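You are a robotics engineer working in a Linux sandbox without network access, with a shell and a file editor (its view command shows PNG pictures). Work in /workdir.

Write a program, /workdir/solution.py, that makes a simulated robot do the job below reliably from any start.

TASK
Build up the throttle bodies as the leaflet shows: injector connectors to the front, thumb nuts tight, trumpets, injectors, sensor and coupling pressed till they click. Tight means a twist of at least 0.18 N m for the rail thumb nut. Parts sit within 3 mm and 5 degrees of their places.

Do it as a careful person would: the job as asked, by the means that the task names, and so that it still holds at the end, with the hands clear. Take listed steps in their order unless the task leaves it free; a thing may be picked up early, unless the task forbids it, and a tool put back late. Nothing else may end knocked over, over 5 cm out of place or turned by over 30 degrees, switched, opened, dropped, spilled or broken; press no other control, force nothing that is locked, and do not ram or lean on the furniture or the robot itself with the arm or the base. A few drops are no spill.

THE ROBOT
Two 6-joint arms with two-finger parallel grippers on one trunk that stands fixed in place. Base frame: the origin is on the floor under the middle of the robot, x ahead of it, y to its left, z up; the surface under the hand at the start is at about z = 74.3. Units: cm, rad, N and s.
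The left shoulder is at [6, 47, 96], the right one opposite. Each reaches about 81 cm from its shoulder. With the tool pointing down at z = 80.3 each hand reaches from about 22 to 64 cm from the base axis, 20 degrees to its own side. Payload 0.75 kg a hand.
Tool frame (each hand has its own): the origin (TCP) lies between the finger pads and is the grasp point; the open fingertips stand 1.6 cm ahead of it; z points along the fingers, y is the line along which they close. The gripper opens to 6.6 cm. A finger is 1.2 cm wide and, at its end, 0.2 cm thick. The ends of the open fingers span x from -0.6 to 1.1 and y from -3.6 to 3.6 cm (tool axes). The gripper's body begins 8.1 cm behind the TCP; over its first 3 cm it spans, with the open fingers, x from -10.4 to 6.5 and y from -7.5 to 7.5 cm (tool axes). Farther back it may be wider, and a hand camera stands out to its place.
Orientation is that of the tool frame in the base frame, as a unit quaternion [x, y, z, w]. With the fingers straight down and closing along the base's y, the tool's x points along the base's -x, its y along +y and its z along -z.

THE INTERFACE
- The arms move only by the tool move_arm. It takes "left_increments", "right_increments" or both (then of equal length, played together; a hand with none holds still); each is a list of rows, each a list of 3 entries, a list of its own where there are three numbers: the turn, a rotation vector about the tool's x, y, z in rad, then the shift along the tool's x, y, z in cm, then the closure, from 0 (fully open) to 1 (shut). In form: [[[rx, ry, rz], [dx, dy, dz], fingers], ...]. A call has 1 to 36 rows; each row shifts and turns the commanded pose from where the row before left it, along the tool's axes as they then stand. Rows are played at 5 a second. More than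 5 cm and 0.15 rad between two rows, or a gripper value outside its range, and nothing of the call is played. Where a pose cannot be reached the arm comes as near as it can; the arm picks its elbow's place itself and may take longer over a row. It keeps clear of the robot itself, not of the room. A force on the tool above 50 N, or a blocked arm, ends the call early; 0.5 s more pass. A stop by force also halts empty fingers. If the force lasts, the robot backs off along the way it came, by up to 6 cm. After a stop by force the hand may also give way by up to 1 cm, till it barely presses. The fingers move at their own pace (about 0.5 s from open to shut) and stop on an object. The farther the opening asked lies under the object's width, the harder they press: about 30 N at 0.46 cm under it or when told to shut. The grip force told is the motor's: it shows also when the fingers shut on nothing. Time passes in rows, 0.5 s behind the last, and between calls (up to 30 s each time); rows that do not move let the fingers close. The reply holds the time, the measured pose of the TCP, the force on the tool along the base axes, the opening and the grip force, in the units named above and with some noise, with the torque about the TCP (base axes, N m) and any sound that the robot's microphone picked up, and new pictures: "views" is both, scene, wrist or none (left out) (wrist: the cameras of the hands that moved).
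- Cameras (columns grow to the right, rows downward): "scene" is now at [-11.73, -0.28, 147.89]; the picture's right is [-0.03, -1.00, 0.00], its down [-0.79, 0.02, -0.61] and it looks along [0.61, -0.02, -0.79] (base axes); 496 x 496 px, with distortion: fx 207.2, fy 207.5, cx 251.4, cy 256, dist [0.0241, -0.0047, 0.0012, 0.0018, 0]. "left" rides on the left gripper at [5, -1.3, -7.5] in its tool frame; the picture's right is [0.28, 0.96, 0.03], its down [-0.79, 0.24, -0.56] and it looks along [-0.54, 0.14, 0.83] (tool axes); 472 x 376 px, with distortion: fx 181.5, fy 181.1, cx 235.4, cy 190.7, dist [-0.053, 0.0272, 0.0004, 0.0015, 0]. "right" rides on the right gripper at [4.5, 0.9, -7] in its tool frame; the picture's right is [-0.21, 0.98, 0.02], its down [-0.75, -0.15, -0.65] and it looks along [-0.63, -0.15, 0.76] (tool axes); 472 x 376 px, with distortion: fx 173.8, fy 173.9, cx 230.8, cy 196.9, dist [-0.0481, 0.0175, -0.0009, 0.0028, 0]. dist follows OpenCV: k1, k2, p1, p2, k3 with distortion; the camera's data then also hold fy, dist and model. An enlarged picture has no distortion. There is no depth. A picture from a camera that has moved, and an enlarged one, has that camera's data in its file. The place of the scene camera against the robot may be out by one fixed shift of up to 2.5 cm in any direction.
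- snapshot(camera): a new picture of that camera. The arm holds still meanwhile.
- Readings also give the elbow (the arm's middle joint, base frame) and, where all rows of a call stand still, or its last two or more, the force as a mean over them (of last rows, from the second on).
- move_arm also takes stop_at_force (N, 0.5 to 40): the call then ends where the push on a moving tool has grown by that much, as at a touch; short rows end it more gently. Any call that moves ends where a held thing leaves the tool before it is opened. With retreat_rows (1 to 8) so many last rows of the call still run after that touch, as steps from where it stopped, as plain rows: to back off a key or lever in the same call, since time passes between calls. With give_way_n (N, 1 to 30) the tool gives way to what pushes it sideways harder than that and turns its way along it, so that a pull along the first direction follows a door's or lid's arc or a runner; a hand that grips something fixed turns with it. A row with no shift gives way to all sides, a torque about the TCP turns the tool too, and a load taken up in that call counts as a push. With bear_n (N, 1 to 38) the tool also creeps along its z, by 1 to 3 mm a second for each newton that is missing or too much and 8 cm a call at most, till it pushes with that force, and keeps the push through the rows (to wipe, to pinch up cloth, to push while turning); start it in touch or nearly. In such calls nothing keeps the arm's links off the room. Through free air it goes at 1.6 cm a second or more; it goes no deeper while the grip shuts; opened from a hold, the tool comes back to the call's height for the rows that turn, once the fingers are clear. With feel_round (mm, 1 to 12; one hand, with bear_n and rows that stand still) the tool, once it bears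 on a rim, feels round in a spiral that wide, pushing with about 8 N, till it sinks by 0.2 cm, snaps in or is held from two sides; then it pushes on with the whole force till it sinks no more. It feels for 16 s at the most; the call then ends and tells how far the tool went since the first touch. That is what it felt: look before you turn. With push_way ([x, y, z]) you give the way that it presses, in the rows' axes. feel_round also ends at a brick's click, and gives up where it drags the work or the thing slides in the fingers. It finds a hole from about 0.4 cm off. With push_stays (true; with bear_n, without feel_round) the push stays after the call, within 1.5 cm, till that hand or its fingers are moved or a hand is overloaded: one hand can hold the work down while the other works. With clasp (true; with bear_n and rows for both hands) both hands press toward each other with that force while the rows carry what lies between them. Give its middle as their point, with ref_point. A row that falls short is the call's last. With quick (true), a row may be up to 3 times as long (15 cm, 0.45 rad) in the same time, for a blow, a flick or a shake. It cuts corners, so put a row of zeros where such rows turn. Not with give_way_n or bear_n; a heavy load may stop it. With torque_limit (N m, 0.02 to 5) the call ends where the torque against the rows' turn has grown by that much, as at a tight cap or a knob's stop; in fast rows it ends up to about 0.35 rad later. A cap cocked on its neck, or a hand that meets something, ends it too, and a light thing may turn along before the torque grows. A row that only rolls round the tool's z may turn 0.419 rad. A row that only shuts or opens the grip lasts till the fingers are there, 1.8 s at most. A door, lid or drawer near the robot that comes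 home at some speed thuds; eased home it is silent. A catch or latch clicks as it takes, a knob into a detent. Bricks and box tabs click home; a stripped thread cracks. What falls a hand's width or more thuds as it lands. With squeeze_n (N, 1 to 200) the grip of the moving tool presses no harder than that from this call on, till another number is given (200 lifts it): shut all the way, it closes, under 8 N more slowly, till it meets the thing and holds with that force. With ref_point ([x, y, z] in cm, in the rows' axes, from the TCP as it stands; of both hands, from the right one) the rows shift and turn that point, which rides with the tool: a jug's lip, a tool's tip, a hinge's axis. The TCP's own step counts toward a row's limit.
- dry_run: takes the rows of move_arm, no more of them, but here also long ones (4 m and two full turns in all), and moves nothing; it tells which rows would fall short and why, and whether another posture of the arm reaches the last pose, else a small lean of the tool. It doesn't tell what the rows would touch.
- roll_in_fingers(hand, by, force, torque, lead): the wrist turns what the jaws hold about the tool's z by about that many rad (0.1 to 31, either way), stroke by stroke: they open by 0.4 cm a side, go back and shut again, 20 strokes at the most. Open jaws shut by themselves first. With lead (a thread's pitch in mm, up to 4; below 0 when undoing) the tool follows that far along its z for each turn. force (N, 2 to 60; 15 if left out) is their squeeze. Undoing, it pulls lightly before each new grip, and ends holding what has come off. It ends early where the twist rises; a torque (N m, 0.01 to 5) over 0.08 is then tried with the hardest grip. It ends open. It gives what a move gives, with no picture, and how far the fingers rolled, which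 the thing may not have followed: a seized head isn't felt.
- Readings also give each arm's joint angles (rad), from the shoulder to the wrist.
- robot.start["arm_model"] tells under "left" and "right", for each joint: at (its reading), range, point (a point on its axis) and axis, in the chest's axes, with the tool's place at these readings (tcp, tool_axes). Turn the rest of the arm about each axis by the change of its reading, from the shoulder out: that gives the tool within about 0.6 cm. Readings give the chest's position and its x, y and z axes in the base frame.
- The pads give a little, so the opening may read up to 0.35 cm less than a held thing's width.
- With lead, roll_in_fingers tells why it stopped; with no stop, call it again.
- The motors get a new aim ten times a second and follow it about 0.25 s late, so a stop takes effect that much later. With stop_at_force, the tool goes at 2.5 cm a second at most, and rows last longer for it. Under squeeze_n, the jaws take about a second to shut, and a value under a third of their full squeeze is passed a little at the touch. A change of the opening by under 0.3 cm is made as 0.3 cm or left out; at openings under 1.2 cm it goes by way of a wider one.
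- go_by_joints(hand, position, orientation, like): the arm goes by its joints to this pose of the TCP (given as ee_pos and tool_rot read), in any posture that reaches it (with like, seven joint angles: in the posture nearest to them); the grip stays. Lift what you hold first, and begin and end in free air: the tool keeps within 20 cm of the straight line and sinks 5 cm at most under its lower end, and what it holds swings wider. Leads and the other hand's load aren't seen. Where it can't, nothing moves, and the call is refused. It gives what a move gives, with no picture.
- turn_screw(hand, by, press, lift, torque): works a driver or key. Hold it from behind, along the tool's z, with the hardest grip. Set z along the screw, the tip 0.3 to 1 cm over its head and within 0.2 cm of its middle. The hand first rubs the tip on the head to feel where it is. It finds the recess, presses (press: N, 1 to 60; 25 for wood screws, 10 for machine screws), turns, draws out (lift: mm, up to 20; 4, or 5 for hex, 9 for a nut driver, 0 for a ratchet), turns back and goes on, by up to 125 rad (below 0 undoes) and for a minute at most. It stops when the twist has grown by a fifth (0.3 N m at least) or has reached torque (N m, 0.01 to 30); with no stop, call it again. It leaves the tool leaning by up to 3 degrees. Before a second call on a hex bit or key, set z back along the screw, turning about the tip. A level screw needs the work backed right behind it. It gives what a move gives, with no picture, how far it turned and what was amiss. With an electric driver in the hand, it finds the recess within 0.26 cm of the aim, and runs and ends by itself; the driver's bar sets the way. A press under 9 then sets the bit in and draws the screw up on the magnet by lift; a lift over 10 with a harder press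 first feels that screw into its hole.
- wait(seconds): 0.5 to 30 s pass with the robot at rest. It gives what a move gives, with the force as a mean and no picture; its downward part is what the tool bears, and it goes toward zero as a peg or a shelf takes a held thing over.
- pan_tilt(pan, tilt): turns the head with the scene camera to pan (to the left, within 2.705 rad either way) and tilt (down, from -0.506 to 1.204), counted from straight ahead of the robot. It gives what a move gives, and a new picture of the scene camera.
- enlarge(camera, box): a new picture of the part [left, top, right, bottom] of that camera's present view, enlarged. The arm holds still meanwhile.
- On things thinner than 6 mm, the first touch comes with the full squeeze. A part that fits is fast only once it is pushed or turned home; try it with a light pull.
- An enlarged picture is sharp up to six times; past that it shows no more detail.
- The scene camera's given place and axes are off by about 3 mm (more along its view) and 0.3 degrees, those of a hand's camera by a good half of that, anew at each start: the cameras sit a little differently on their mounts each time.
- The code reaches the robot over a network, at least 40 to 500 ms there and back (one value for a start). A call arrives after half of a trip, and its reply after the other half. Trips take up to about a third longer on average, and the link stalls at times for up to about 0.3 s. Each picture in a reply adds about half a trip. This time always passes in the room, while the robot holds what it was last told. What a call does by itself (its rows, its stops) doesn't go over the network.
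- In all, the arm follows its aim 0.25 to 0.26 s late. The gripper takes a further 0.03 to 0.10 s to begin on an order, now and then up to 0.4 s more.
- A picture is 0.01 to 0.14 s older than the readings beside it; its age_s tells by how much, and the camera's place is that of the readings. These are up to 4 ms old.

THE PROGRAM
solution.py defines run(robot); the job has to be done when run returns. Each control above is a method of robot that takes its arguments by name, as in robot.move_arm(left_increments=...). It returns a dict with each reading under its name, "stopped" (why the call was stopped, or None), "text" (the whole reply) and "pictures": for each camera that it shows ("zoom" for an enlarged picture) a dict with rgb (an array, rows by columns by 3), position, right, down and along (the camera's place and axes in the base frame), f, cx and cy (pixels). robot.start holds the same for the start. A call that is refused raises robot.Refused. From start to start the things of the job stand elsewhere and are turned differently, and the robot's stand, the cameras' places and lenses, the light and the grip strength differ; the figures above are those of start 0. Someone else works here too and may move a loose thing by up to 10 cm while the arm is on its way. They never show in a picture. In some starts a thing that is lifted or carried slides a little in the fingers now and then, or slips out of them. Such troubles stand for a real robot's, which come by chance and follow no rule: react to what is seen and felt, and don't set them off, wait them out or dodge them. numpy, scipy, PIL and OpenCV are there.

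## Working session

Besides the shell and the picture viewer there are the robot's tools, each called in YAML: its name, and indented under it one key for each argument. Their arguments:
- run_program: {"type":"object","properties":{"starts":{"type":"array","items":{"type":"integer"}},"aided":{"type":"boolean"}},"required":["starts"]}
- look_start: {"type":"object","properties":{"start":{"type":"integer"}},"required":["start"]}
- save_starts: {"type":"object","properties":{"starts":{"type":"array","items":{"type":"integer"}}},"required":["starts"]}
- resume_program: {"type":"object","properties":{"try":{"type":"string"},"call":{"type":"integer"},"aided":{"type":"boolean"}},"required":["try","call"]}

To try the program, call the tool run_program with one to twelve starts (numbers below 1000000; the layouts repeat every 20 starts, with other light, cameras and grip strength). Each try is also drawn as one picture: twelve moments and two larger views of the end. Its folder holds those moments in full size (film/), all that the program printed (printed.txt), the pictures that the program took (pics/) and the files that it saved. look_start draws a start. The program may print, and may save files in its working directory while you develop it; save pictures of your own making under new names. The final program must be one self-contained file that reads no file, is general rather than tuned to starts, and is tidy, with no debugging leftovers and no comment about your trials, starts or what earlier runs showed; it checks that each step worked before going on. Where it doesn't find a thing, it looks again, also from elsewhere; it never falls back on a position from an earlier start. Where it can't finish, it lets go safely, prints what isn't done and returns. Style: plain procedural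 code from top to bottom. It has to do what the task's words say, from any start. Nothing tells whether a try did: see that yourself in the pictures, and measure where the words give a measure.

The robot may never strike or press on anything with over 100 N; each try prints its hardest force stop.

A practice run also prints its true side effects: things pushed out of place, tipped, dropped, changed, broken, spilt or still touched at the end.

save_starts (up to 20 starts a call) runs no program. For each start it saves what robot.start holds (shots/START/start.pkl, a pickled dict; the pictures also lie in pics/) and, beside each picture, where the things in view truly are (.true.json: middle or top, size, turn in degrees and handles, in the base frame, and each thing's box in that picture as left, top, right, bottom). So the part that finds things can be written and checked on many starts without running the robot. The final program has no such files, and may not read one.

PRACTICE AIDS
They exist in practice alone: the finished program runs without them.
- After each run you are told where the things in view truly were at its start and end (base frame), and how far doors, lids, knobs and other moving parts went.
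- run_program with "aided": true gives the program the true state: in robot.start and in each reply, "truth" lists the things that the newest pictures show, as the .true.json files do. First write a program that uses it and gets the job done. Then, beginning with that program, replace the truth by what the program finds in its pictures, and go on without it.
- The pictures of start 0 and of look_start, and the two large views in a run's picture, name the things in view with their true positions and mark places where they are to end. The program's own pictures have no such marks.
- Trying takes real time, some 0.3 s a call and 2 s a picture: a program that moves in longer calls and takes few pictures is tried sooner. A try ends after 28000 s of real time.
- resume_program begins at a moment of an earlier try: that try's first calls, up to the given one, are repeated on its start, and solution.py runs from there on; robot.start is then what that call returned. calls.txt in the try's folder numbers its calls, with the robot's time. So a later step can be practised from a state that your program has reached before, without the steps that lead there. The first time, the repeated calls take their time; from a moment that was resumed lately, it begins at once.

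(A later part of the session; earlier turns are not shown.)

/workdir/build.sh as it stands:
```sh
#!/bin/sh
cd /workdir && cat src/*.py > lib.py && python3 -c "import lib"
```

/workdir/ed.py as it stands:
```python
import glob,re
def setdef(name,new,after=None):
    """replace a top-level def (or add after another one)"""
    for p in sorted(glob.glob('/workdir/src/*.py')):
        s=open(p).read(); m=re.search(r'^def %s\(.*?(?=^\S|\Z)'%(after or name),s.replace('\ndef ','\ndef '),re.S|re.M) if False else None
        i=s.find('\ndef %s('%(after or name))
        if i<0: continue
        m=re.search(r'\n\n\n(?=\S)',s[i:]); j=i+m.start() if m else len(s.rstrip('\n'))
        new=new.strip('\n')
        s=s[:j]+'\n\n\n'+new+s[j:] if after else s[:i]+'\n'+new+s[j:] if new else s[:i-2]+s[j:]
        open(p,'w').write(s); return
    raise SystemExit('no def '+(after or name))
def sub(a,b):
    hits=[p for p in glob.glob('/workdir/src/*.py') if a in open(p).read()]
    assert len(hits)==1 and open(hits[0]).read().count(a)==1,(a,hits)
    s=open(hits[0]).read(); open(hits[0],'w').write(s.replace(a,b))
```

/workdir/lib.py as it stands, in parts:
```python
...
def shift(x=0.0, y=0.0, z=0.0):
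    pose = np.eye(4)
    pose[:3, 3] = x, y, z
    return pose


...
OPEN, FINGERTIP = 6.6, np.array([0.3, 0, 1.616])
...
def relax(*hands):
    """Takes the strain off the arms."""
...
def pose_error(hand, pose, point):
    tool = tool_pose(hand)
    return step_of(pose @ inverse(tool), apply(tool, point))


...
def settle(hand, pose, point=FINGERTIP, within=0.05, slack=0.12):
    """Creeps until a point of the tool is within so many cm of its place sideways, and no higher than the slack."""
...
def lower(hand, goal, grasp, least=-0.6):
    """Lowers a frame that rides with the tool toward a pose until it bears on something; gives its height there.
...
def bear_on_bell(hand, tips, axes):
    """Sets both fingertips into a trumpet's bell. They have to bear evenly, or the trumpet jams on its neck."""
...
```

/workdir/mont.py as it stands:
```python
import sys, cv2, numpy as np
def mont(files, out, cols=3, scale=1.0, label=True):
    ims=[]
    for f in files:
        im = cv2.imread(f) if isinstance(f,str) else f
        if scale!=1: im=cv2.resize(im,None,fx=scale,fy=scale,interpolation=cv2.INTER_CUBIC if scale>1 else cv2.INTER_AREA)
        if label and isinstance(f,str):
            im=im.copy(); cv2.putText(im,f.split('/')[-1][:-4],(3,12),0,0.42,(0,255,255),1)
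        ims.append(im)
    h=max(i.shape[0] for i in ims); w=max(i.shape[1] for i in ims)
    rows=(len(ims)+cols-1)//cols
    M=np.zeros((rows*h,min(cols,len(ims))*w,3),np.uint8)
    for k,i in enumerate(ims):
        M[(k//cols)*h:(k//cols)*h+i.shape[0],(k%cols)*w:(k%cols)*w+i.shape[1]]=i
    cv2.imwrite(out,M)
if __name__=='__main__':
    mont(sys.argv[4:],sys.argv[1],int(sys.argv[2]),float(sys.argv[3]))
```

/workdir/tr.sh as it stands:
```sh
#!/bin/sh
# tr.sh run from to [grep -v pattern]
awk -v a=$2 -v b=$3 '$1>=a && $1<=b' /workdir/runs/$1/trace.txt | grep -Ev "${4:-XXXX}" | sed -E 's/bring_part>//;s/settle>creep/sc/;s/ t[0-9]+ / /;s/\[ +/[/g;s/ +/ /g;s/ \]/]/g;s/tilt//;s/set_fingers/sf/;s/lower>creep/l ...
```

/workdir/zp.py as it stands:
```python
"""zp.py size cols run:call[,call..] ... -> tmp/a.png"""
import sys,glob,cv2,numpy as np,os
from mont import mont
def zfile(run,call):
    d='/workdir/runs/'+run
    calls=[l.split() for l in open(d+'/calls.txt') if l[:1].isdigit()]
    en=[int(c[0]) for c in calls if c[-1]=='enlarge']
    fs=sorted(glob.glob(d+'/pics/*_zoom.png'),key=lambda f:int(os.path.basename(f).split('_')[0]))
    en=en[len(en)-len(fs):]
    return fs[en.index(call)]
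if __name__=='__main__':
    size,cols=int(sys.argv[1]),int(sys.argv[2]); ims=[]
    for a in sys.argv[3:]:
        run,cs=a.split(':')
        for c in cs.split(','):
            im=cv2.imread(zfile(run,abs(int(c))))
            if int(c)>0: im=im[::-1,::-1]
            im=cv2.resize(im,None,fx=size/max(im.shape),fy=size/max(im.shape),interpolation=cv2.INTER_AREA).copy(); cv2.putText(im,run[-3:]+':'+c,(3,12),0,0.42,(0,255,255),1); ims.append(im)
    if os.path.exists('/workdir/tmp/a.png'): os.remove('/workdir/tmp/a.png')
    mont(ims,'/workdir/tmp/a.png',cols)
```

```bash
cd /workdir && cat > e6.py <<'E'
from ed import *
setdef('bear_on_bell','''def bear_on_bell(hand, tips, axes):
    """Sets both fingertips into a trumpet's bell. They have to bear evenly, or the trumpet jams on its neck."""
    aim = tips
    for _ in range(4):
        settle(hand, shift(z=0.5) @ aim @ axes, within=0.1, slack=0.3)
        lower(hand, shift(z=-1) @ aim, axes)
        relax(hand)
        error = pose_error(hand, tips @ axes, FINGERTIP)[:2]
        if abs(error @ axes[:2, 1]) < 0.16:
            break
        aim = shift(*0.7 * error) @ aim
''')
E
python3 e6.py && ./build.sh; ./tr.sh 058_start285 262 275 'EVENT' | cut -c1-130; ./tr.sh 058_start291 350 420 'EVENT|sc r|lo r|relax|bank_in' | cut -c1-130 | head -32; rm -f tmp/a.png; python3 zp.py 400 3 058_start285:268,269 058_start291:357
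```

```text
262 grip>lo r - p[13.05 30.7 -0.09] [-5. 15.9] yaw-73.1 F[-18 -9 11] gap0.88 g0.5 T0.0 
263 pick>grip>relax r - p[13.02 30.7 -0.05] [-5. 15.9] yaw-73.1 F[-9 -5 -1] gap0.85 g0.1 T-0.03 
264 pick>grip>sf r - p[13.01 30.72 -0.05] [-5. 15.9] yaw-73.1 F[-9 -5 0] gap4.33 g0.0 T0.06 
265 bring_ring>pick>creep r ring p[13.03 30.52 3.36] [0.5 -0.6] yaw91.7 F[4 2 -4] gap4.33 g0.0 T-0.02 
267 bring_ring>place_ring>travel r ring p[7.51 1.64 9.62] [-11.6 9.2] yaw128.0 F[2 2 3] gap4.33 g0.1 T0.02 
268 SEE see_bank r bank [-0.21 1.23 0.29 0.25 1.07 0.27] q 0.4
269 SEE bank_in s bank [-0.02 0.02 0.02 -0.03 0. -0.05] q 0.62
269 PRINT Trying again: the bank is not where it was
271 recover>relax r ring p[7.45 1.6 9.57] [-11.4 9.2] yaw128.1 F[2 3 -1] gap4.33 g0.0 T0.0 
273 recover>glide r ring p[7.21 1.45 16.21] [-11.2 9.1] yaw128.4 F[0 -1 -5] gap4.33 g0.1 T-0.03 
350 grip>lo r - p[23.94 36.76 0.03] [-0.1 15.9] yaw90.4 F[-4 0 8] gap0.88 g0.0 T-0.07 
352 pick>grip>sf r - p[23.91 36.83 0.06] [-0.2 16.1] yaw90.2 F[-2 -1 1] gap4.21 g0.1 T-0.02 
353 bring_ring>pick>creep r ring p[23.94 36.66 3.64] [-0.1 0.2] yaw90.1 F[9 2 -4] gap4.27 g0.1 T0.0 
355 bring_ring>place_ring>travel r ring p[6.71 2. 9.3] [13.8 -9.5] yaw-36.0 F[0 1 3] gap4.28 g0.0 T0.02 
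356 SEE see_bank r bank [-0.41 0.37 -0.01 0.18 0.5 -0.44] q 0.55
357 PRINT Trying again: the ring is not in the fingers as it should be
361 recover>put_down>travel r ring p[14.33 13.46 2.73] [-0.3 -0.3] yaw-59.8 F[0 -1 2] gap4.28 g0.1 T-0.02 
362 put_down>sc r ring p[14.38 13.38 0.97] [0. 0.2] yaw-59.2 F[0 1 2] gap4.28 g0.0 T-0.01 
364 put_down>draw_off>sf r - p[14.36 13.27 1.27] [7.9 -14.1] yaw-59.4 F[-3 -2 -1] gap0.95 g0.1 T-0.06 
365 put_down>draw_off>creep r - p[14.14 13.57 4.47] [7.3 -13.2] yaw-59.5 F[1 0 -4] gap0.95 g0.0 T0.01 
366 recover>glide r - p[14.04 13.56 12.52] [6.7 -13.4] yaw-59.9 F[1 0 -4] gap0.95 g0.1 T0.01 
369 survey>park>travel r - p[54.69 7.35 26.98] [0.2 0.7] yaw-109.1 F[0 0 4] gap0.95 g0.1 T0.04 
372 SEE still_there s ring [0. 0. 0. 0. 0. 0.] q 0.0
373 SEE identify ring [63.3 -25.6 74.2] up 1.0 q 0.65
375 pick>grip>travel r - p[21.72 32.32 5.16] [0.8 13.6] yaw90.2 F[-3 -1 2] gap4.46 g0.0 T0.0 
376 SEE see_loose r ring [0.03 -0.4 0. 0. 0. 0.] q 0.65
377 grip>sc r - p[21.85 32.77 3.26] [0.3 14.4] yaw90.6 F[-4 -1 2] gap0.92 g0.1 T-0.05 
378 grip>sc r - p[21.96 33.23 1.22] [-0.1 15.2] yaw90.5 F[0 0 2] gap0.92 g0.0 T-0.04 
379 grip>lo r - p[22.1 33.12 0.64] [0.5 15.] yaw90.8 F[-9 -3 2] gap0.92 g0.1 T0.0 
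380 grip>lo r - p[21.91 33.66 0.7] [-0.1 16.6] yaw90.3 F[0 0 3] gap0.92 g0.0 T0.03 
381 grip>lo r - p[21.94 33.6 0.55] [-0. 16.4] yaw90.3 F[1 0 4] gap0.92 g0.1 T-0.03 
383 pick>grip>sf r - p[21.89 33.59 0.53] [-0.5 16.3] yaw90.0 F[5 2 -1] gap4.21 g0.0 T-0.01 
384 bring_ring>pick>creep r ring p[21.96 33.53 4.19] [0.2 -0.4] yaw90.0 F[8 4 -4] gap4.21 g0.0 T0.02 
385 PRINT Trying again: the ring is not in the fingers as it should be
390 recover>put_down>travel r ring p[30.02 16.99 2.61] [0.2 -0.] yaw-119.9 F[1 0 3] gap4.21 g0.0 T-0.02 
391 put_down>sc r ring p[30.12 16.86 0.81] [0. 0.2] yaw-119.6 F[-3 0 3] gap4.21 g0.1 T0.0 
393 put_down>draw_off>sf r - p[30.07 16.86 1.05] [-7.9 -14.1] yaw-119.5 F[6 1 -2] gap0.83 g0.0 T0.09 
394 put_down>draw_off>creep r - p[30.25 17.13 4.34] [-7.9 -13.3] yaw-119.4 F[5 2 -4] gap0.83 g0.0 T-0.04 
395 recover>glide r - p[30.32 17.18 12.36] [-8.2 -13.] yaw-119.4 F[0 0 -4] gap0.83 g0.1 T-0.04 
397 survey>park>travel r - p[54.31 6.87 26.8] [0. 0.3] yaw-109.5 F[0 0 3] gap0.83 g0.1 T0.01 
400 SEE still_there s ring [-0. 0. 0. 0. 0. 0.] q 0.0
401 SEE identify ring [62.9 -26.6 74.2] up 1.0 q 0.71
```

View /workdir/tmp/a.png

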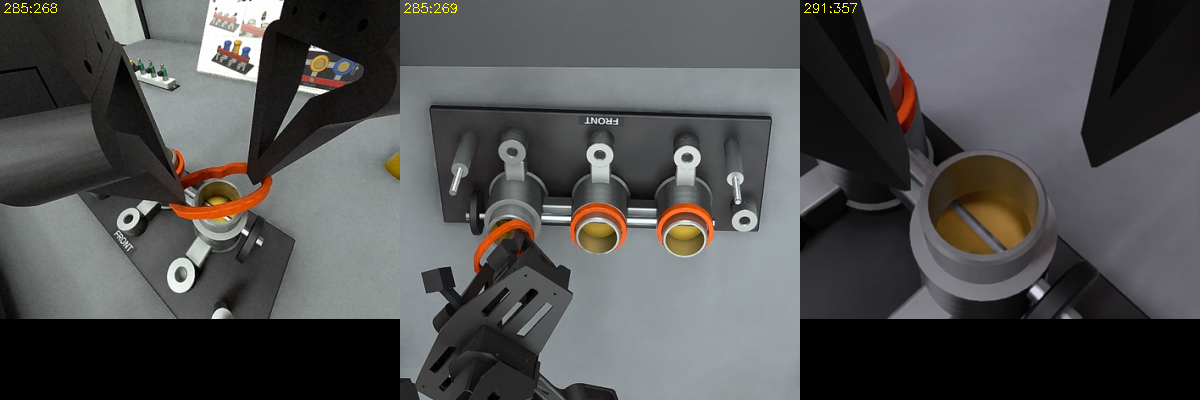

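```bash
cd /workdir && ./build.sh && wc -l lib.py src/*.py && awk 'length>120' lib.py | wc -l && cat build.sh && cat wrap.py
```

```text
  2004 lib.py
    74 src/a_geometry.py
   150 src/b_shapes.py
   266 src/c_vision.py
   290 src/d_arms.py
   116 src/e_calibrate.py
   205 src/f_survey.py
   200 src/g_plan.py
   226 src/h_handle.py
   282 src/i_fit.py
   195 src/j_run.py
  4008 total
3
#!/bin/sh
cd /workdir && cat src/*.py > lib.py && python3 -c "import lib"
import sys; sys.path.insert(0,'/workdir')
from dv import *
def run(robot): whole(robot)
```

```bash
cd /workdir && cat src/a_geometry.py src/j_run.py
```

```text
"""Builds up the throttle body bank as its leaflet shows. Units: cm, rad, N; poses are 4 x 4 matrices.

The head camera finds the things, both arms are calibrated on the bank, and the hand cameras guide every grasp and
every fit by matching the shapes below to the pictures. World frame: the base frame as the head camera has it.
"""
from itertools import product
from types import SimpleNamespace as Record

import cv2
import numpy as np
from scipy.spatial import ConvexHull, cKDTree
from scipy.spatial.transform import Rotation

HANDS = ('left', 'right')
DEG = np.pi / 180
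UP = np.array([0, 0, 1.0])
norm = np.linalg.norm
job = Record()


class Trouble(Exception):
    """A step did not come off."""


# ---------------------------------------------------------------- poses

def shift(x=0.0, y=0.0, z=0.0):
    pose = np.eye(4)
    pose[:3, 3] = x, y, z
    return pose


def turn(x=0.0, y=0.0, z=0.0):
    pose = np.eye(4)
    pose[:3, :3] = cv2.Rodrigues(np.array([x, y, z], float))[0]
    return pose


def frame(axes, origin):
    pose = shift(*origin)
    pose[:3, :3] = axes
    return pose


def inverse(pose):
    return frame(pose[:3, :3].T, -pose[:3, :3].T @ pose[:3, 3])


def apply(pose, points):
    return np.asarray(points, float) @ pose[:3, :3].T + pose[:3, 3]


def nudge(step, pivot):
    """The motion that turns by step[3:] about the pivot and shifts by step[:3]."""
    return shift(*(pivot + step[:3])) @ turn(*step[3:]) @ shift(*-pivot)


def step_of(motion, pivot=np.zeros(3)):
    """The inverse of nudge."""
    return np.r_[apply(motion, pivot) - pivot, Rotation.from_matrix(motion[:3, :3]).as_rotvec()]


def unit(vector):
    return vector / (norm(vector, axis=-1, keepdims=True) + 1e-12)


def bearing(vector):
    return np.arctan2(vector[1], vector[0])


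def wrapped(angle):
    return (angle + np.pi) % (2 * np.pi) - np.pi


# ---------------------------------------------------------------- the job

# The leaflet's steps: each part and the place of its foot on the bank.
STEPS = ([('sensor', (-13.08, 3.0, 2.4))] + [('injector', (x, RAIL_Y, 2.4)) for x in BODY_X]
         + [('rail', (0, -3.28, 6.8)), ('nut', (-11.57, -3.34, 8.8)), ('nut', (11.5, -3.32, 8.8))]
         + [('coupling', (0, -3.33, 8.8))] + [('ring', (x, BODY_Y, 6.3)) for x in BODY_X[::-1]]
         + [(size + ' trumpet', (x, BODY_Y, 7.0)) for size, x in zip(('short', 'long', 'short'), BODY_X[::-1])])


def holder():
    return next((hand for hand in HANDS if job.arms[hand].load), None)


def part_on(kind, seat):
    mounted = [part for part in things_of(kind) if part.seat is not None]
    return next((part for part in mounted if norm((part.seat - seat)[:2, 3]) < 3), None)


def set_aside(part, shunned=(), hands=HANDS):
    """Takes a part to a free place; if it is hemmed in, the nearest neighbour that may be in the hand's way instead."""
    if not holder():
        goals, place = free_goals(part, shunned, hands), centre_of(part)[:2]
        best = plan(part, goals)
        if best.cost == np.inf:
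            best = plan(part, tow_goals(part) if part.kind == 'ring' else goals, far=True)
            if best.cost < np.inf and part.kind == 'ring':
                return tow(best)
        lane = place + np.arange(15)[:, None] * unit(shoulder(nearest_hand(place))[:2] - place)
        zone = cKDTree(np.vstack([lane + 6 * way for way in circle(6, 4)]))
        for other in sorted(loose_parts(), key=lambda thing: norm(footprint(thing) - place, axis=1).min()):
            if best.cost == np.inf and other is not part and distance(zone, footprint(other), 4) < 4:
                shunned, hands = [*shunned, zone.data], HANDS
                best = plan(other, free_goals(other, shunned))
        if best.cost == np.inf:
            raise Trouble(f'no hand gets hold of the {part.kind}')
        pick(best)
    put_down(holder(), shunned, hands)


def bring_bank():
    """One round of drawing the bank to where both hands reach all its seats; tells whether it stands there."""
    survey(PARTS)
    if job.middle is None:
        job.middle = np.percentile([centre_of(thing)[1] for thing in job.things], (0, 100)).mean()
    if len(bank_path(0)) < 5:
        return True
    delay, swept, blockers = slide_plan()
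    if blockers or holder():
        set_aside(max(blockers, key=lambda part: shape_of(part.kind).centre[2], default=None), swept)
    else:
        slide_bank(delay)
    return False


def bring_part(parts, seat):
    """Brings the handiest of some parts to a seat; if no grasp serves for that, nearer to a hand that could fit it."""
    part, goals, goal = parts[0], seat_goals(parts[0].kind, seat), None
    if not holder():
        best = min((plan(some, goals) for some in parts), key=lambda option: option.cost)
        if best.cost < np.inf:
            pick(best)
    if holder() and job.arms[holder()].load.kind == part.kind:
        goal = best_goal(holder(), goals)
    if goal is None:
        set_aside(part, hands=fitting_hands(part, goals) or HANDS)
    else:
        insert(holder(), inverse(job.bank.pose) @ goal)


def bring_ring(rings, seat):
    """Brings the handiest ring to a neck, or else nearer to a hand that reaches the neck."""
    hands = neck_hands(seat)
    if not holder():
        best = min((plan(ring, [(ring.pose, 0)], hands) for ring in rings), key=lambda option: option.cost)
        if best.cost < np.inf:
            pick(best)
    if holder() in hands and job.arms[holder()].load.kind == 'ring':
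        place_ring(holder(), seat)
    else:
        set_aside(min(rings, key=lambda ring: norm(centre_of(ring) - shoulder(hands[-1]))), hands=hands)


def mount(kind, seat):
    """One round of work on a seat; tells whether its part is home."""
    part = part_on(kind, seat)
    if part is None or job.shaken:
        survey()
    if len(bank_path(0)) > 12 and loose_parts('rail'):
        bring_bank()
        return False
    if part is None:
        if not loose_parts(kind):
            survey([kind])
        if not loose_parts(kind):
            raise Trouble(f'no {kind} is to be found')
        (bring_ring if kind == 'ring' else bring_part)(loose_parts(kind), seat)
        return False
    if kind == 'ring':
        return check_ring(part, seat)
    if job.fastened and kind != 'injector':
        return True
    felt = (part.seat - seat)[2, 3]
    hand, axes = inspect(part, seat)
    height, tilt = (part.seat - seat)[2, 3], np.arccos(min(part.seat[2, 2], 1))
    spin = abs(bearing(part.seat[:, 0])) if kind == 'injector' else 0
    if kind == 'rail' and job.efforts < 3:
        return max(felt, height) < 0.8 and not job.efforts or ease_rail(part, seat)
    if job.fastened and spin < 4.5 * DEG:
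        return True
    if job.efforts > 6 and height < 0.4 and spin < 4.5 * DEG:
        print(f'No click was heard, but the {kind} is pressed fully down.')
        return True
    if job.fastened or kind == 'rail' or height > PARTS[kind].entered + 0.2 or tilt > 12 * DEG or spin > 25 * DEG:
        bring_part([part], seat)
    elif kind == 'nut':
        return tighten(hand, seat)
    else:
        push_home(hand, axes, part, seat)
    return False


def recover(hand):
    """After a mishap: lets go of whatever is not safely held, and takes the hand up into free air."""
    arm = job.arms[hand]
    if tool_pose(hand)[2, 3] > job.table + 24 and arm.load is None:
        return anchor(hand)
    relax(hand)
    if arm.load and arm.load.seat is None:
        try:
            see_load(hand)
        except Trouble:
            if finger_gap(hand) > 0.5:
                put_down(hand)
            else:
                forget(arm.load)
            arm.load = None
    else:
        arm.load, squeeze = None, finger_gap(hand) - OPEN * (1 - arm.closure)
        set_fingers(hand, finger_gap(hand) + 1.5 * np.sign(squeeze) * (abs(squeeze) > 0.15))
    glide(hand, raised(hand, tool_pose(hand), np.clip(job.table + 18 - tool_pose(hand)[2, 3], 1, 8)))
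    anchor(hand)


def persist(step, *arguments, rounds=14):
    """Repeats a round of work until it is done, recovering from mishaps; tells whether it got done."""
    for _ in range(rounds):
        try:
            if step(*arguments):
                return True
        except (Trouble, job.robot.Refused) as trouble:
            print(f'Trying again: {trouble}')
            job.shaken = True
            for hand in HANDS:
                try:
                    recover(hand)
                except (Trouble, job.robot.Refused) as trouble:
                    print(f'While recovering: {trouble}')
    return False


def prepare():
    """Finds the bank and calibrates the arms on it."""
    clear_view()
    job.bank = Record(kind='bank', pose=find_bank(table_views()), seat=np.eye(4))
    job.things = [job.bank]
    calibrate()
    return True


def build(kind, place):
    seat, job.fastened = shift(*np.array(place) * job.scale), False
    if not persist(mount, kind, seat):
        return False
    part_on(kind, seat).seat = seat
    return True


def stand_back():
    """Sets down whatever is still held and takes both hands away."""
    if holder():
        put_down(holder())
    for hand in HANDS:
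        park(hand)
    return True


def run(robot):
    set_up(robot)
    undone = list(STEPS)
    if persist(prepare, rounds=3) and persist(bring_bank):
        while undone and build(*undone[0]):
            undone.pop(0)
    if job.things:
        persist(stand_back, rounds=3)
    print('Not mounted: ' + ', '.join(kind for kind, _ in undone) if undone else 'All parts are mounted.')
```

```bash
cd /workdir && cat src/b_shapes.py src/c_vision.py
```

```text
# ---------------------------------------------------------------- shapes
# A lathe is (x, y, profile); a profile point is (radius, height, colour of the stretch that ends there), and a
# capital colour marks a smooth point. A block is (eight corners, colour). Colours: k black, s silver or white,
# n brown, r red, o orange, a amber, y yellow, g green, b blue.

def box(xs, ys, zs, colour):
    return np.array(list(product(xs, ys, zs)), float), colour


def make_shape(lathes=(), blocks=(), scale=1.0, mesh=0.25):
    """Samples the edges, the outlines and the skin of a body."""
    cones, edges, outline, skin, colours, hulls = [], [], [], [], [], []
    for x, y, profile in lathes:
        for k, (r1, z1, colour) in enumerate(profile):
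            if r1 > 0 and colour.islower():
                edges += [(x + r1 * c, y + r1 * s, z1, -s, c, 0) for c, s in circle(r1, mesh / 3)]
            if k > 0:
                r0, z0 = profile[k - 1][:2]
                cones.append((x, y, r0, z0, r1, z1 + 1e-3 * (z0 == z1)))
                length = np.hypot(r1 - r0, z1 - z0)
                if z1 > z0:
                    outline += [(x, y, r0 + u * (r1 - r0), z0 + u * (z1 - z0), r1 - r0, z1 - z0)
                                for u in fractions(length, mesh / 3)]
                for u in fractions(length, mesh):
                    r = r0 + u * (r1 - r0)
                    skin += [(x + r * c, y + r * s, z0 + u * (z1 - z0)) for c, s in circle(r, mesh)]
                colours += [colour.lower()] * (len(skin) - len(colours))
    for corners, colour in blocks:
        hulls.append(np.unique(ConvexHull(corners * scale).equations.round(5), axis=0))
        for axis in range(3):
            ends = np.moveaxis(corners.reshape(2, 2, 2, 3), axis, 0).reshape(2, 4, 3)
            for a, b in zip(*ends) if colour.islower() else ():
                edges += [(*(a + u * (b - a)), *(b - a)) for u in fractions(norm(b - a), mesh / 3)]
            for a, b, c, d in ends:
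                for u in fractions(max(norm(b - a), norm(d - c)), mesh):
                    p, q = a + u * (b - a), c + u * (d - c)
                    skin += [p + v * (q - p) for v in fractions(norm(q - p), mesh)]
        colours += [colour] * (len(skin) - len(colours))
    edges, skin = np.array(edges) * scale, np.array(skin) * scale
    cloud = np.vstack([skin, edges[::3, :3]])
    centre = (cloud.min(0) + cloud.max(0)) / 2
    return Record(cones=np.reshape(cones, (-1, 6)) * scale, outline=np.reshape(outline, (-1, 6)) * scale, hulls=hulls,
                  edges=edges, skin=skin, colours=np.array(colours), cloud=cloud, centre=centre,
                  radius=norm(cloud - centre, axis=1).max(), mesh=mesh)


def fractions(length, mesh):
    count = max(1, round(length / mesh))
    return (np.arange(count) + 0.5) / count


def circle(radius, mesh):
    angles = 2 * np.pi * fractions(2 * np.pi * radius, mesh)
    return np.c_[np.cos(angles), np.sin(angles)]


def trumpet(height, colour):
    smooth = colour.upper()
    return [(0, 0, [(2.05, 0, colour), (2.3, 0, colour), (2.3, height - 1.2, smooth), (2.42, height - 0.6, smooth),
                    (2.6, height - 0.2, smooth), (2.8, height - 0.2, colour), (2.8, height - 0.1, smooth),
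                    (2.6, height, colour), (1.7, height - 1.0, smooth), (1.7, 1.0, colour), (2.05, 1.0, smooth),
                    (2.05, 0, smooth)])]


BODY_X, BODY_Y, RAIL_Y, STUD_X, SENSOR_XY = (7.5, 0, -7.5), 2.2, -3.4, (11.5, -11.5), (-13.0, 3.0)
BODY = [(2.68, 0.8, 's'), (2.68, 1.12, 's'), (2.5, 1.3, 'S'), (2.5, 6.22, 's'), (2.4, 6.32, 'S'), (1.98, 6.32, 'S'),
        (1.98, 7.87, 's'), (1.86, 8.0, 'S'), (1.62, 8.0, 's'), (1.62, 4.8, 'N'), (0, 4.8, 'y')]
SOCKET = [(1.21, 0.8, 's'), (1.21, 3.6, 's'), (0.42, 3.6, 's'), (0.42, 2.3, 'S'), (0, 2.3, 's')]
POST = [(0.7, 0.8, 's'), (0.7, 6.8, 's'), (0.25, 6.8, 'S'), (0.25, 10.4, 's'), (0, 10.4, 's')]
PLANS = {
    'bank': ([(x, BODY_Y, BODY) for x in BODY_X] + [(x, RAIL_Y, SOCKET) for x in BODY_X] + [(*SENSOR_XY, SOCKET)]
             + [(x, RAIL_Y, POST) for x in STUD_X],
             [box((-15, 15), (-5.96, 5.96), (0, 0.8), 'k'), box((10.8, 11.3), (0.2, 4.2), (2.7, 6.7), 'S')]
             + [box((x - 0.94, x + 0.94), (-2.48, 0), (0.8, 3.0), 's') for x in BODY_X]
             + [box((x - 1.4, x + 1.4), (1.34, 3.06), (2.3, 3.1), 's') for x in (-3.75, 3.75)]),
    'rack': ([], [box((-9.6, 9.6), (-1.8, 1.8), (0.35, 1.8), 's'), box((-11, 11), (-1.7, 1.7), (0, 0.3), 'k')]),
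    'sensor': ([(0, 0, [(0, 0, 's'), (0.33, 0, 's'), (0.33, 1.2, 'S'), (1.1, 1.2, 'k'), (1.1, 3.2, 'k'),
                        (0.9, 3.4, 'k'), (0.6, 3.4, 'k'), (0.6, 4.1, 'y'), (0.5, 4.2, 'y'), (0, 4.2, 'y')])], []),
    'injector': ([(0, 0, [(0, 0, 's'), (0.33, 0, 's'), (0.33, 1.2, 'S'), (0.8, 1.2, 's'), (0.8, 2.4, 's'),
                          (0.8, 4.1, 'g'), (0.7, 4.2, 'g'), (0.45, 4.2, 'g'), (0.45, 4.75, 's'), (0.45, 4.97, 'n'),
                          (0.45, 5.24, 's'), (0.3, 5.4, 's'), (0, 5.4, 's')])],
                 [box((-0.57, 0.57), (-1.9, -0.6), (2.83, 3.75), 'k')]),
    'rail': ([(0, 0, [(0.4, 2.0, 's'), (0.4, 3.1, 's'), (0.29, 3.2, 's'), (0, 3.2, 's')])]
             + [(x, 0, [(0.35, 2.01, 's'), (0, 2.01, 's')]) for x in STUD_X],
             [box((-12.78, 12.78), (-1, 1), (0, 2.0), 'r')]),
    'nut': ([(0, 0, [(0.33, 0, 'k'), (0.75, 0, 'k'), (0.75, 0.5, 'K'), (1.27, 0.5, 'k'), (1.27, 1.37, 'k'),
                     (1.0, 1.5, 'k'), (0.33, 1.5, 'k'), (0.33, 0, 'K')])], []),
    'coupling': ([(0, 0, [(0, 0, 's'), (0.42, 0, 'k'), (0.9, 0, 's'), (0.9, 0.37, 's'), (0.9, 1.15, 'k'),
                          (0.9, 2.28, 's'), (0.79, 2.4, 's'), (0.54, 2.4, 's'), (0.54, 3.24, 'y'), (0.39, 3.4, 'y'),
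                          (0, 3.4, 'y')])], []),
    'ring': ([(0, 0, [(2.03, 0, 'o'), (2.48, 0, 'o'), (2.48, 0.69, 'o'), (2.03, 0.69, 'o'), (2.03, 0, 'O')])], []),
    'short trumpet': (trumpet(4.0, 'b'), []),
    'long trumpet': (trumpet(6.2, 'a'), []),
}


def shape_of(kind):
    key = kind, round(job.scale, 4)
    if key not in job.shapes:
        mesh = 0.4 if kind in ('bank', 'rack') else 0.25 if kind == 'rail' or 'trumpet' in kind else 0.15
        job.shapes[key] = make_shape(*PLANS[kind], job.scale, mesh)
    return job.shapes[key]


def finger_shape(gap):
    """The tapered ends of the fingers, in the tool frame."""
    corners = np.array([(-1.83, 0.49, -3), (-0.16, 0.03, 1.616), (-1.83, 2.27, -3), (-0.16, 0.12, 1.616),
                        (1.7, 0.49, -3), (0.82, 0.03, 1.616), (1.7, 2.27, -3), (0.82, 0.12, 1.616)])
    key = 'fingers', round(gap, 2)
    if key not in job.shapes:
        job.shapes[key] = make_shape([], [((corners + (0, gap / 2, 0)) * (1, side, 1), 'k') for side in (1, -1)])
    return job.shapes[key]


def hidden(shape, points, eye):
    """Which of the points the shape hides from the eye, all in the shape's frame."""
    ray, length = unit(eye - points), norm(eye - points, axis=1)
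    x, y, r0, z0, r1, z1 = shape.cones.T
    px, py, pz = points[:, :1] - x, points[:, 1:2] - y, points[:, 2:] - z0
    slope = (r1 - r0) / (z1 - z0)
    radius, growth = r0 - 0.004 + slope * pz, slope * ray[:, 2:]
    a = ray[:, :1] ** 2 + ray[:, 1:2] ** 2 - growth ** 2 + 1e-12
    b = px * ray[:, :1] + py * ray[:, 1:2] - radius * growth
    disc = b * b - a * (px * px + py * py - radius ** 2)
    covered = np.zeros(len(points), bool)
    for sign in (1, -1):
        far = (sign * np.sqrt(np.maximum(disc, 0)) - b) / a
        along = (pz + far * ray[:, 2:]) / (z1 - z0)
        covered |= ((disc > 0) & (far > 0.06) & (far < length[:, None]) & (along > 0) & (along < 1)).any(1)
    for planes in shape.hulls:
        rate = ray @ planes[:, :3].T + 1e-12
        far = -(points @ planes[:, :3].T + planes[:, 3] + 0.005) / rate
        enter, leave = np.where(rate < 0, far, -1e9).max(1), np.where(rate > 0, far, 1e9).min(1)
        covered |= (leave > enter) & (leave > 0.03) & (enter < length)
    return covered


def contour(shape, eye, stride):
    """Points and tangents of a shape's edges and of the outline that it shows to the eye."""
    x, y, r, z, dr, dz = shape.outline[::stride].T
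    lean = (r + dr / dz * (eye[2] - z)) / np.hypot(eye[0] - x, eye[1] - y)
    parts = [shape.edges[::stride]]
    for side in (1, -1):
        angle = np.arctan2(eye[1] - y, eye[0] - x) + side * np.arccos(np.clip(lean, -1, 1))
        c, s = np.cos(angle), np.sin(angle)
        parts.append(np.c_[x + r * c, y + r * s, z, dr * c, dr * s, dz][abs(lean) < 1])
    parts = np.vstack(parts)
    return parts[:, :3], unit(parts[:, 3:])


# ---------------------------------------------------------------- pictures

HUES = {'r': (2, 12), 'o': (19, 11), 'a': (31, 17), 'y': (44, 14), 'g': (130, 40), 'b': (220, 25)}
SURE = 0.52


def given_pose(picture):
    """A camera's pose as the robot reports it."""
    axes = Rotation.from_matrix(np.c_[picture['right'], picture['down'], picture['along']])
    return frame(axes.as_matrix(), picture['position'])


def camera_pose(camera, given, errors):
    """Where a camera truly is, by the calibrated errors."""
    if camera == 'scene':
        return given @ turn(*errors)
    mount = job.arms[camera].mount
    joints = inverse_kinematics(camera, given @ inverse(mount))
    return true_pose(camera, joints, errors) @ nudge(errors[16:], mount[:3, 3]) @ mount


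def zoom(camera, point=None, radius=None, window=None):
    """An enlarged picture of the ball round a point, or of a window of the camera's view."""
    lens = job.lenses[camera]
    if window is None:
        given = given_pose(lens) if camera == 'scene' else read_pose(camera) @ job.arms[camera].mount
        ray = apply(inverse(camera_pose(camera, given, job.errors[camera])), point)
        depth, size = max(ray[2], 1.0), np.array(lens['rgb'].shape[1::-1])
        half = size / 2 * np.clip(2 * lens['f'] * radius * norm(ray) / depth ** 2 / size[1], 1 / 6, 1)
        flat = ray[:2] / depth
        middle = (lens['cx'], lens['cy']) + lens['f'] * flat * (1 + lens.get('dist', [0])[0] * min(flat @ flat, 1))
        middle = np.clip(middle, half, size - half)
        window = np.r_[middle - half, middle + half]
    shot = job.robot.enlarge(camera=camera, box=[float(v) for v in window])['pictures']['zoom']
    given = given_pose(shot)
    return Record(camera=camera, rgb=shot['rgb'], f=shot['f'], middle=np.array([shot['cx'], shot['cy']]), given=given,
                  pose=camera_pose(camera, given, job.errors[camera]), maps={}, screens=[])


def project(picture, points):
    rays = apply(inverse(picture.pose), points)
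    return picture.middle + picture.f * rays[..., :2] / np.maximum(rays[..., 2:], 1e-3)


def sight(picture, pixels):
    """The world directions of pixels."""
    flat = (np.asarray(pixels) - picture.middle) / picture.f
    return unit(flat @ picture.pose[:3, :2].T + picture.pose[:3, 2])


def at_height(picture, pixels, height):
    rays, eye = sight(picture, pixels), picture.pose[:3, 3]
    return eye + rays * (height - eye[2]) / np.minimum(rays[..., 2:], -1e-3)


def gradients(picture):
    if 'gradients' not in picture.maps:
        image = np.log(cv2.GaussianBlur(picture.rgb.astype(np.float32), (0, 0), 1.0) + 30)
        picture.maps['gradients'] = [cv2.Sobel(image, cv2.CV_32F, k, 1 - k, scale=1 / 8) for k in (1, 0)]
    return picture.maps['gradients']


def edge_maps(picture):
    """For eight directions, how well each pixel suits an edge with that normal."""
    if 'edges' not in picture.maps:
        gx, gy = gradients(picture)
        xx, xy, yy = (gx * gx).sum(2), (gx * gy).sum(2), (gy * gy).sum(2)
        across = [np.sqrt(abs(c * c * xx + 2 * c * s * xy + s * s * yy))
                  for c, s in ((float(np.cos(a)), float(np.sin(a))) for a in np.arange(8) * np.pi / 8)]
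        maps = []
        for k in range(8):
            strength = np.maximum(across[k] - 1.5 * across[k - 4] - 0.01, 0)
            strength = cv2.GaussianBlur(strength / (strength + 0.05), (0, 0), 2.0)
            maps.append(strength - 0.7 * cv2.blur(strength, (25, 25)))
        picture.maps['edges'] = maps
    return picture.maps['edges']


def colour_maps(picture):
    """How surely each pixel has each of the telling colours."""
    if 'colours' not in picture.maps:
        image = cv2.GaussianBlur((picture.rgb / job.greys[picture.camera]).astype(np.float32), (0, 0), 0.8)
        hue, saturation, value = cv2.split(cv2.cvtColor(image, cv2.COLOR_RGB2HSV))
        vivid = np.clip((saturation * value / (value + 0.15) - 0.12) / 0.15, 0, 1)
        maps = {colour: vivid * np.clip(3 - 2 * abs((hue - middle + 180) % 360 - 180) / width, 0, 1)
                for colour, (middle, width) in HUES.items()}
        dark = np.clip((0.6 - value) / 0.15, 0, 1)
        picture.maps['colours'] = dict(maps, k=dark * (1 - vivid), s=(1 - dark) * (1 - vivid))
    return picture.maps['colours']


def in_view(picture, shape, pose, points):
    """Which points of a shape show: in the picture, and behind neither the shape nor one of the picture's screens."""
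    world, eye = apply(pose, points), picture.pose[:3, 3]
    pixels = project(picture, world)
    shown = ((pixels > 2) & (pixels < np.array(picture.rgb.shape[1::-1]) - 3)).all(1)
    for body, place in [(shape, pose)] + picture.screens:
        near = shown & (norm(np.cross(unit(world - eye), apply(place, body.centre) - eye), axis=1) < body.radius)
        if near.any():
            back = inverse(place)
            shown[near] = ~hidden(body, apply(back, world[near]), apply(back, eye))
    return shown


def plainness(picture, shape, pose):
    """1 for a shape in plain view, less for one of which little shows."""
    return min(1, 0.4 + 2.5 * in_view(picture, shape, pose, shape.skin[::len(shape.skin) // 400 * 2 + 1]).mean())


def edge_samples(picture, shape, pose, spacing=4):
    """World points, pixels and pixel normals of the edges that a shape should show."""
    eye = apply(inverse(pose), picture.pose[:3, 3])
    pixel = norm(eye - shape.centre) / picture.f
    points, tangents = contour(shape, eye, max(1, round(3 * spacing * pixel / shape.mesh)))
    shown = in_view(picture, shape, pose, points)
    world = apply(pose, points[shown])
    pixels = project(picture, world)
    run = project(picture, apply(pose, (points + pixel * tangents)[shown])) - pixels
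    keep = norm(run, axis=1) > 0.25
    return world[keep], pixels[keep], unit(run[keep, ::-1] * (1, -1))


def nearest_edges(picture, pixels, normals, reach):
    """How far along each normal the likeliest edge lies, and its weight."""
    steps = np.arange(-reach, reach + 0.1, 0.5)
    x, y = ((pixels[:, k, None] + steps * normals[:, k, None]).astype(np.float32) for k in (0, 1))
    gx, gy = (cv2.remap(g, x, y, cv2.INTER_CUBIC) for g in gradients(picture))
    nx, ny = normals.T[:, :, None, None]
    across, along = norm(gx * nx + gy * ny, axis=2), norm(gx * ny - gy * nx, axis=2)
    left, mid, right = across[:, :-2], across[:, 1:-1], across[:, 2:]
    weight = ((mid >= left) & (mid > right) & (mid > 0.025) & (along[:, 1:-1] < 0.5 * mid)) * mid / (mid + 0.08)
    offset = steps[1:-1] + 0.25 * np.clip((left - right) / np.minimum(left - 2 * mid + right, -1e-9), -1, 1)
    best = np.arange(len(pixels)), (weight * np.exp(-0.5 * (offset / (0.6 * reach)) ** 2)).argmax(1)
    return offset[best], weight[best]


def fit(pictures, shape, pose, spread, axes=np.eye(3), expected=None, reaches=(8, 6, 4, 3, 2, 2)):
    """Fits a pose to the edges in pictures. The spread tells how far it may shift along and turn about the axes.

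    Gives the pose, the share of its edges that were found, and the information on a nudge about the shape's centre.
    """
    expected = pose if expected is None else expected
    both = np.kron(np.eye(2), axes)
    prior = both @ np.diag(1 / np.square(spread)) @ both.T
    for reach in reaches:
        pivot = apply(pose, shape.centre)
        rows = []
        for picture in pictures:
            world, pixels, normals = edge_samples(picture, shape, pose)
            if len(world):
                slopes = [((project(picture, apply(nudge(step, pivot), world)) - pixels) * normals).sum(1) / 1e-4
                          for step in 1e-4 * np.eye(6)]
                rows.append(np.array([*slopes, *nearest_edges(picture, pixels, normals, reach)]))
        if not rows:
            return pose, 0.0, prior
        rows = np.hstack(rows)
        slopes, offsets, step = rows[:6], rows[6], np.zeros(6)
        pull = prior @ step_of(expected @ inverse(pose), pivot)
        for width in (0.5, 0.5, 0.25, 0.25, 0.25):
            weights = 0.3 * rows[7] / (1 + ((offsets - step @ slopes) / (width * reach)) ** 2) ** 2
            information = (slopes * weights) @ slopes.T + prior
            step = np.linalg.solve(information, slopes @ (weights * offsets) + pull)
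        pose = nudge(step, pivot) @ pose
    return pose, np.mean((rows[7] > 0) & (abs(offsets - step @ slopes) < reaches[-1] / 2)), information


def best_shift(layers, reach, stride):
    """The pixel shift at which points collect most from their maps; a layer is (map, pixels, weight)."""
    reach = int(reach / stride + 1) * stride
    total = np.zeros((2 * reach // stride + 1,) * 2, np.float32)
    for image, pixels, weight in layers:
        if len(pixels):
            padded = cv2.copyMakeBorder(image, reach, reach, reach, reach, cv2.BORDER_CONSTANT)
            total += weight * sum(padded[v:v + 2 * reach + 1:stride, u:u + 2 * reach + 1:stride]
                                  for u, v in pixels.round().astype(int))
    return np.array(np.unravel_index(total.argmax(), total.shape))[::-1] * stride - reach, total.max()


def edge_layers(picture, shape, pose, spacing):
    _, pixels, normals = edge_samples(picture, shape, pose, spacing)
    ways = np.round(bearing(normals.T) / (np.pi / 8)) % 8
    return [(image, pixels[ways == k], 1 / (len(pixels) + 5)) for k, image in enumerate(edge_maps(picture))]


def colour_layers(picture, shape, pose):
    maps = colour_maps(picture)
    picks = np.flatnonzero(np.isin(shape.colours, list(maps)))
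    picks = picks[::len(picks) // 400 * 2 + 1]
    picks = picks[in_view(picture, shape, pose, shape.skin[picks])]
    pixels = [project(picture, apply(pose, shape.skin[picks[shape.colours[picks] == colour]])) for colour in maps]
    total = sum(np.sqrt(len(some)) for some in pixels) + 0.5
    return [(image, some, 1 / total / np.sqrt(len(some))) for image, some in zip(maps.values(), pixels) if len(some)]


def swing(picture, point, pixels):
    """The turn about the camera that moves a point's image by so many pixels."""
    eye = picture.pose[:3, 3]
    axis = np.cross(unit(point - eye), sight(picture, project(picture, point) + pixels))
    return nudge(np.r_[0, 0, 0, axis], eye)


def rubber(picture, place):
    """The patches of the rings' colour round a place, each as points a millimetre apart on its level.

    They have to be redder than what shows at the place itself, which may be the brass of a bore.
    """
    points = place + np.mgrid[-7:7:0.1, -7:7:0.1, 0:1].T[0]
    pixels = project(picture, points).astype(np.float32)
    colours = cv2.remap(picture.rgb, pixels, None, cv2.INTER_LINEAR) / job.greys[picture.camera]
    redness = colours[..., 0] / (colours[..., 1] + 0.02)
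    least = 1.25 * min(np.median(redness[norm(points - place, axis=2) < 1.4]), 1.4)
    orange = cv2.remap(colour_maps(picture)['o'], pixels, None, cv2.INTER_LINEAR)
    mask = ((orange > 0.5) & (redness > least)).astype(np.uint8)
    count, labels = cv2.connectedComponents(cv2.dilate(cv2.erode(mask, np.ones((3, 3))), np.ones((7, 7))))
    return [points[mask * labels == label] for label in range(1, count)]


def match_limp(picture, place, reach):
    """Looks for a ring that is out of round, as a hollow patch of its colour and size; gives its place, or None."""
    for points in sorted(rubber(picture, place + 0.4 * UP), key=lambda points: norm(points.mean(0) - place)):
        middle, sides, _ = cv2.minAreaRect(points[:, :2].astype(np.float32))
        hollow = 400 < len(points) < 68 * np.prod(sides)
        if hollow and 4 < max(sides) < 7.5 and min(sides) > 2 and norm(middle - place[:2]) < reach:
            return np.r_[middle, place[2]]
    return None


def best_fit(picture, shape, guesses, reach, spread, axes):
    """Slides each guessed pose to where it suits best, and fits the first and the likeliest others."""
    starts, results = [], []
    for guess in guesses:
        centre = apply(guess, shape.centre)
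        size = picture.f / norm(centre - picture.pose[:3, 3])
        layers = edge_layers(picture, shape, guess, np.clip(shape.radius * size / 12, 2, 8))
        layers += [(image, pixels, weight / 3) for image, pixels, weight in colour_layers(picture, shape, guess)]
        pixels, score = best_shift(layers, reach * size, 2)
        pose = shift(*(apply(swing(picture, centre, pixels), centre) - centre)) @ guess
        starts.append((score * plainness(picture, shape, pose), guess, pose))
    starts[1:] = sorted(starts[1:], key=lambda start: -start[0] * (1.1 if start[1][2, 2] > 0.9 else 1))
    passes = [np.round(np.geomspace(np.clip(shape.radius * size / 9, 4, 12), 3, 7))]
    if shape is shape_of('bank'):
        passes.append((20, 16, 12, 10, 8, 6, 5, 4, 3))
    for _, guess, pose in starts[:5]:
        for reaches in passes:
            pose, found, _ = fit([picture], shape, pose, spread, axes, guess, reaches)
            score = np.sqrt(found * sum(weight * image[tuple(pixels.round().astype(int).T[::-1])].sum()
                                        for image, pixels, weight in colour_layers(picture, shape, pose)))
            results.append((pose, score))
    return max(results, key=lambda result: result[1] * (1.1 if result[0][2, 2] > 0.9 else 1))


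def match(picture, kind, guesses, reach, spread, axes=np.eye(3)):
    """Looks for a thing within so many cm of some guessed poses; gives the best pose and a score from 0 to 1."""
    pose, score = best_fit(picture, shape_of(kind), guesses, reach, spread, axes)
    if kind == 'injector' and picture.camera in HANDS:
        spins = [pose @ turn(z=spin * DEG) for spin in sorted(range(-48, 49, 8), key=abs)]
        spun, better = best_fit(picture, shape_of(kind), spins, 0.3, spread, axes)
        if better > score + 0.065 or abs(bearing((inverse(pose) @ spun)[:, 0])) < 12 * DEG:
            pose, score = spun, better
    if kind == 'ring' and score < SURE + 0.13:
        place = match_limp(picture, guesses[0][:3, 3], reach + 1)
        if place is not None:
            pose, score = frame(guesses[0][:3, :3], place), SURE + 0.13
    return pose, score
```

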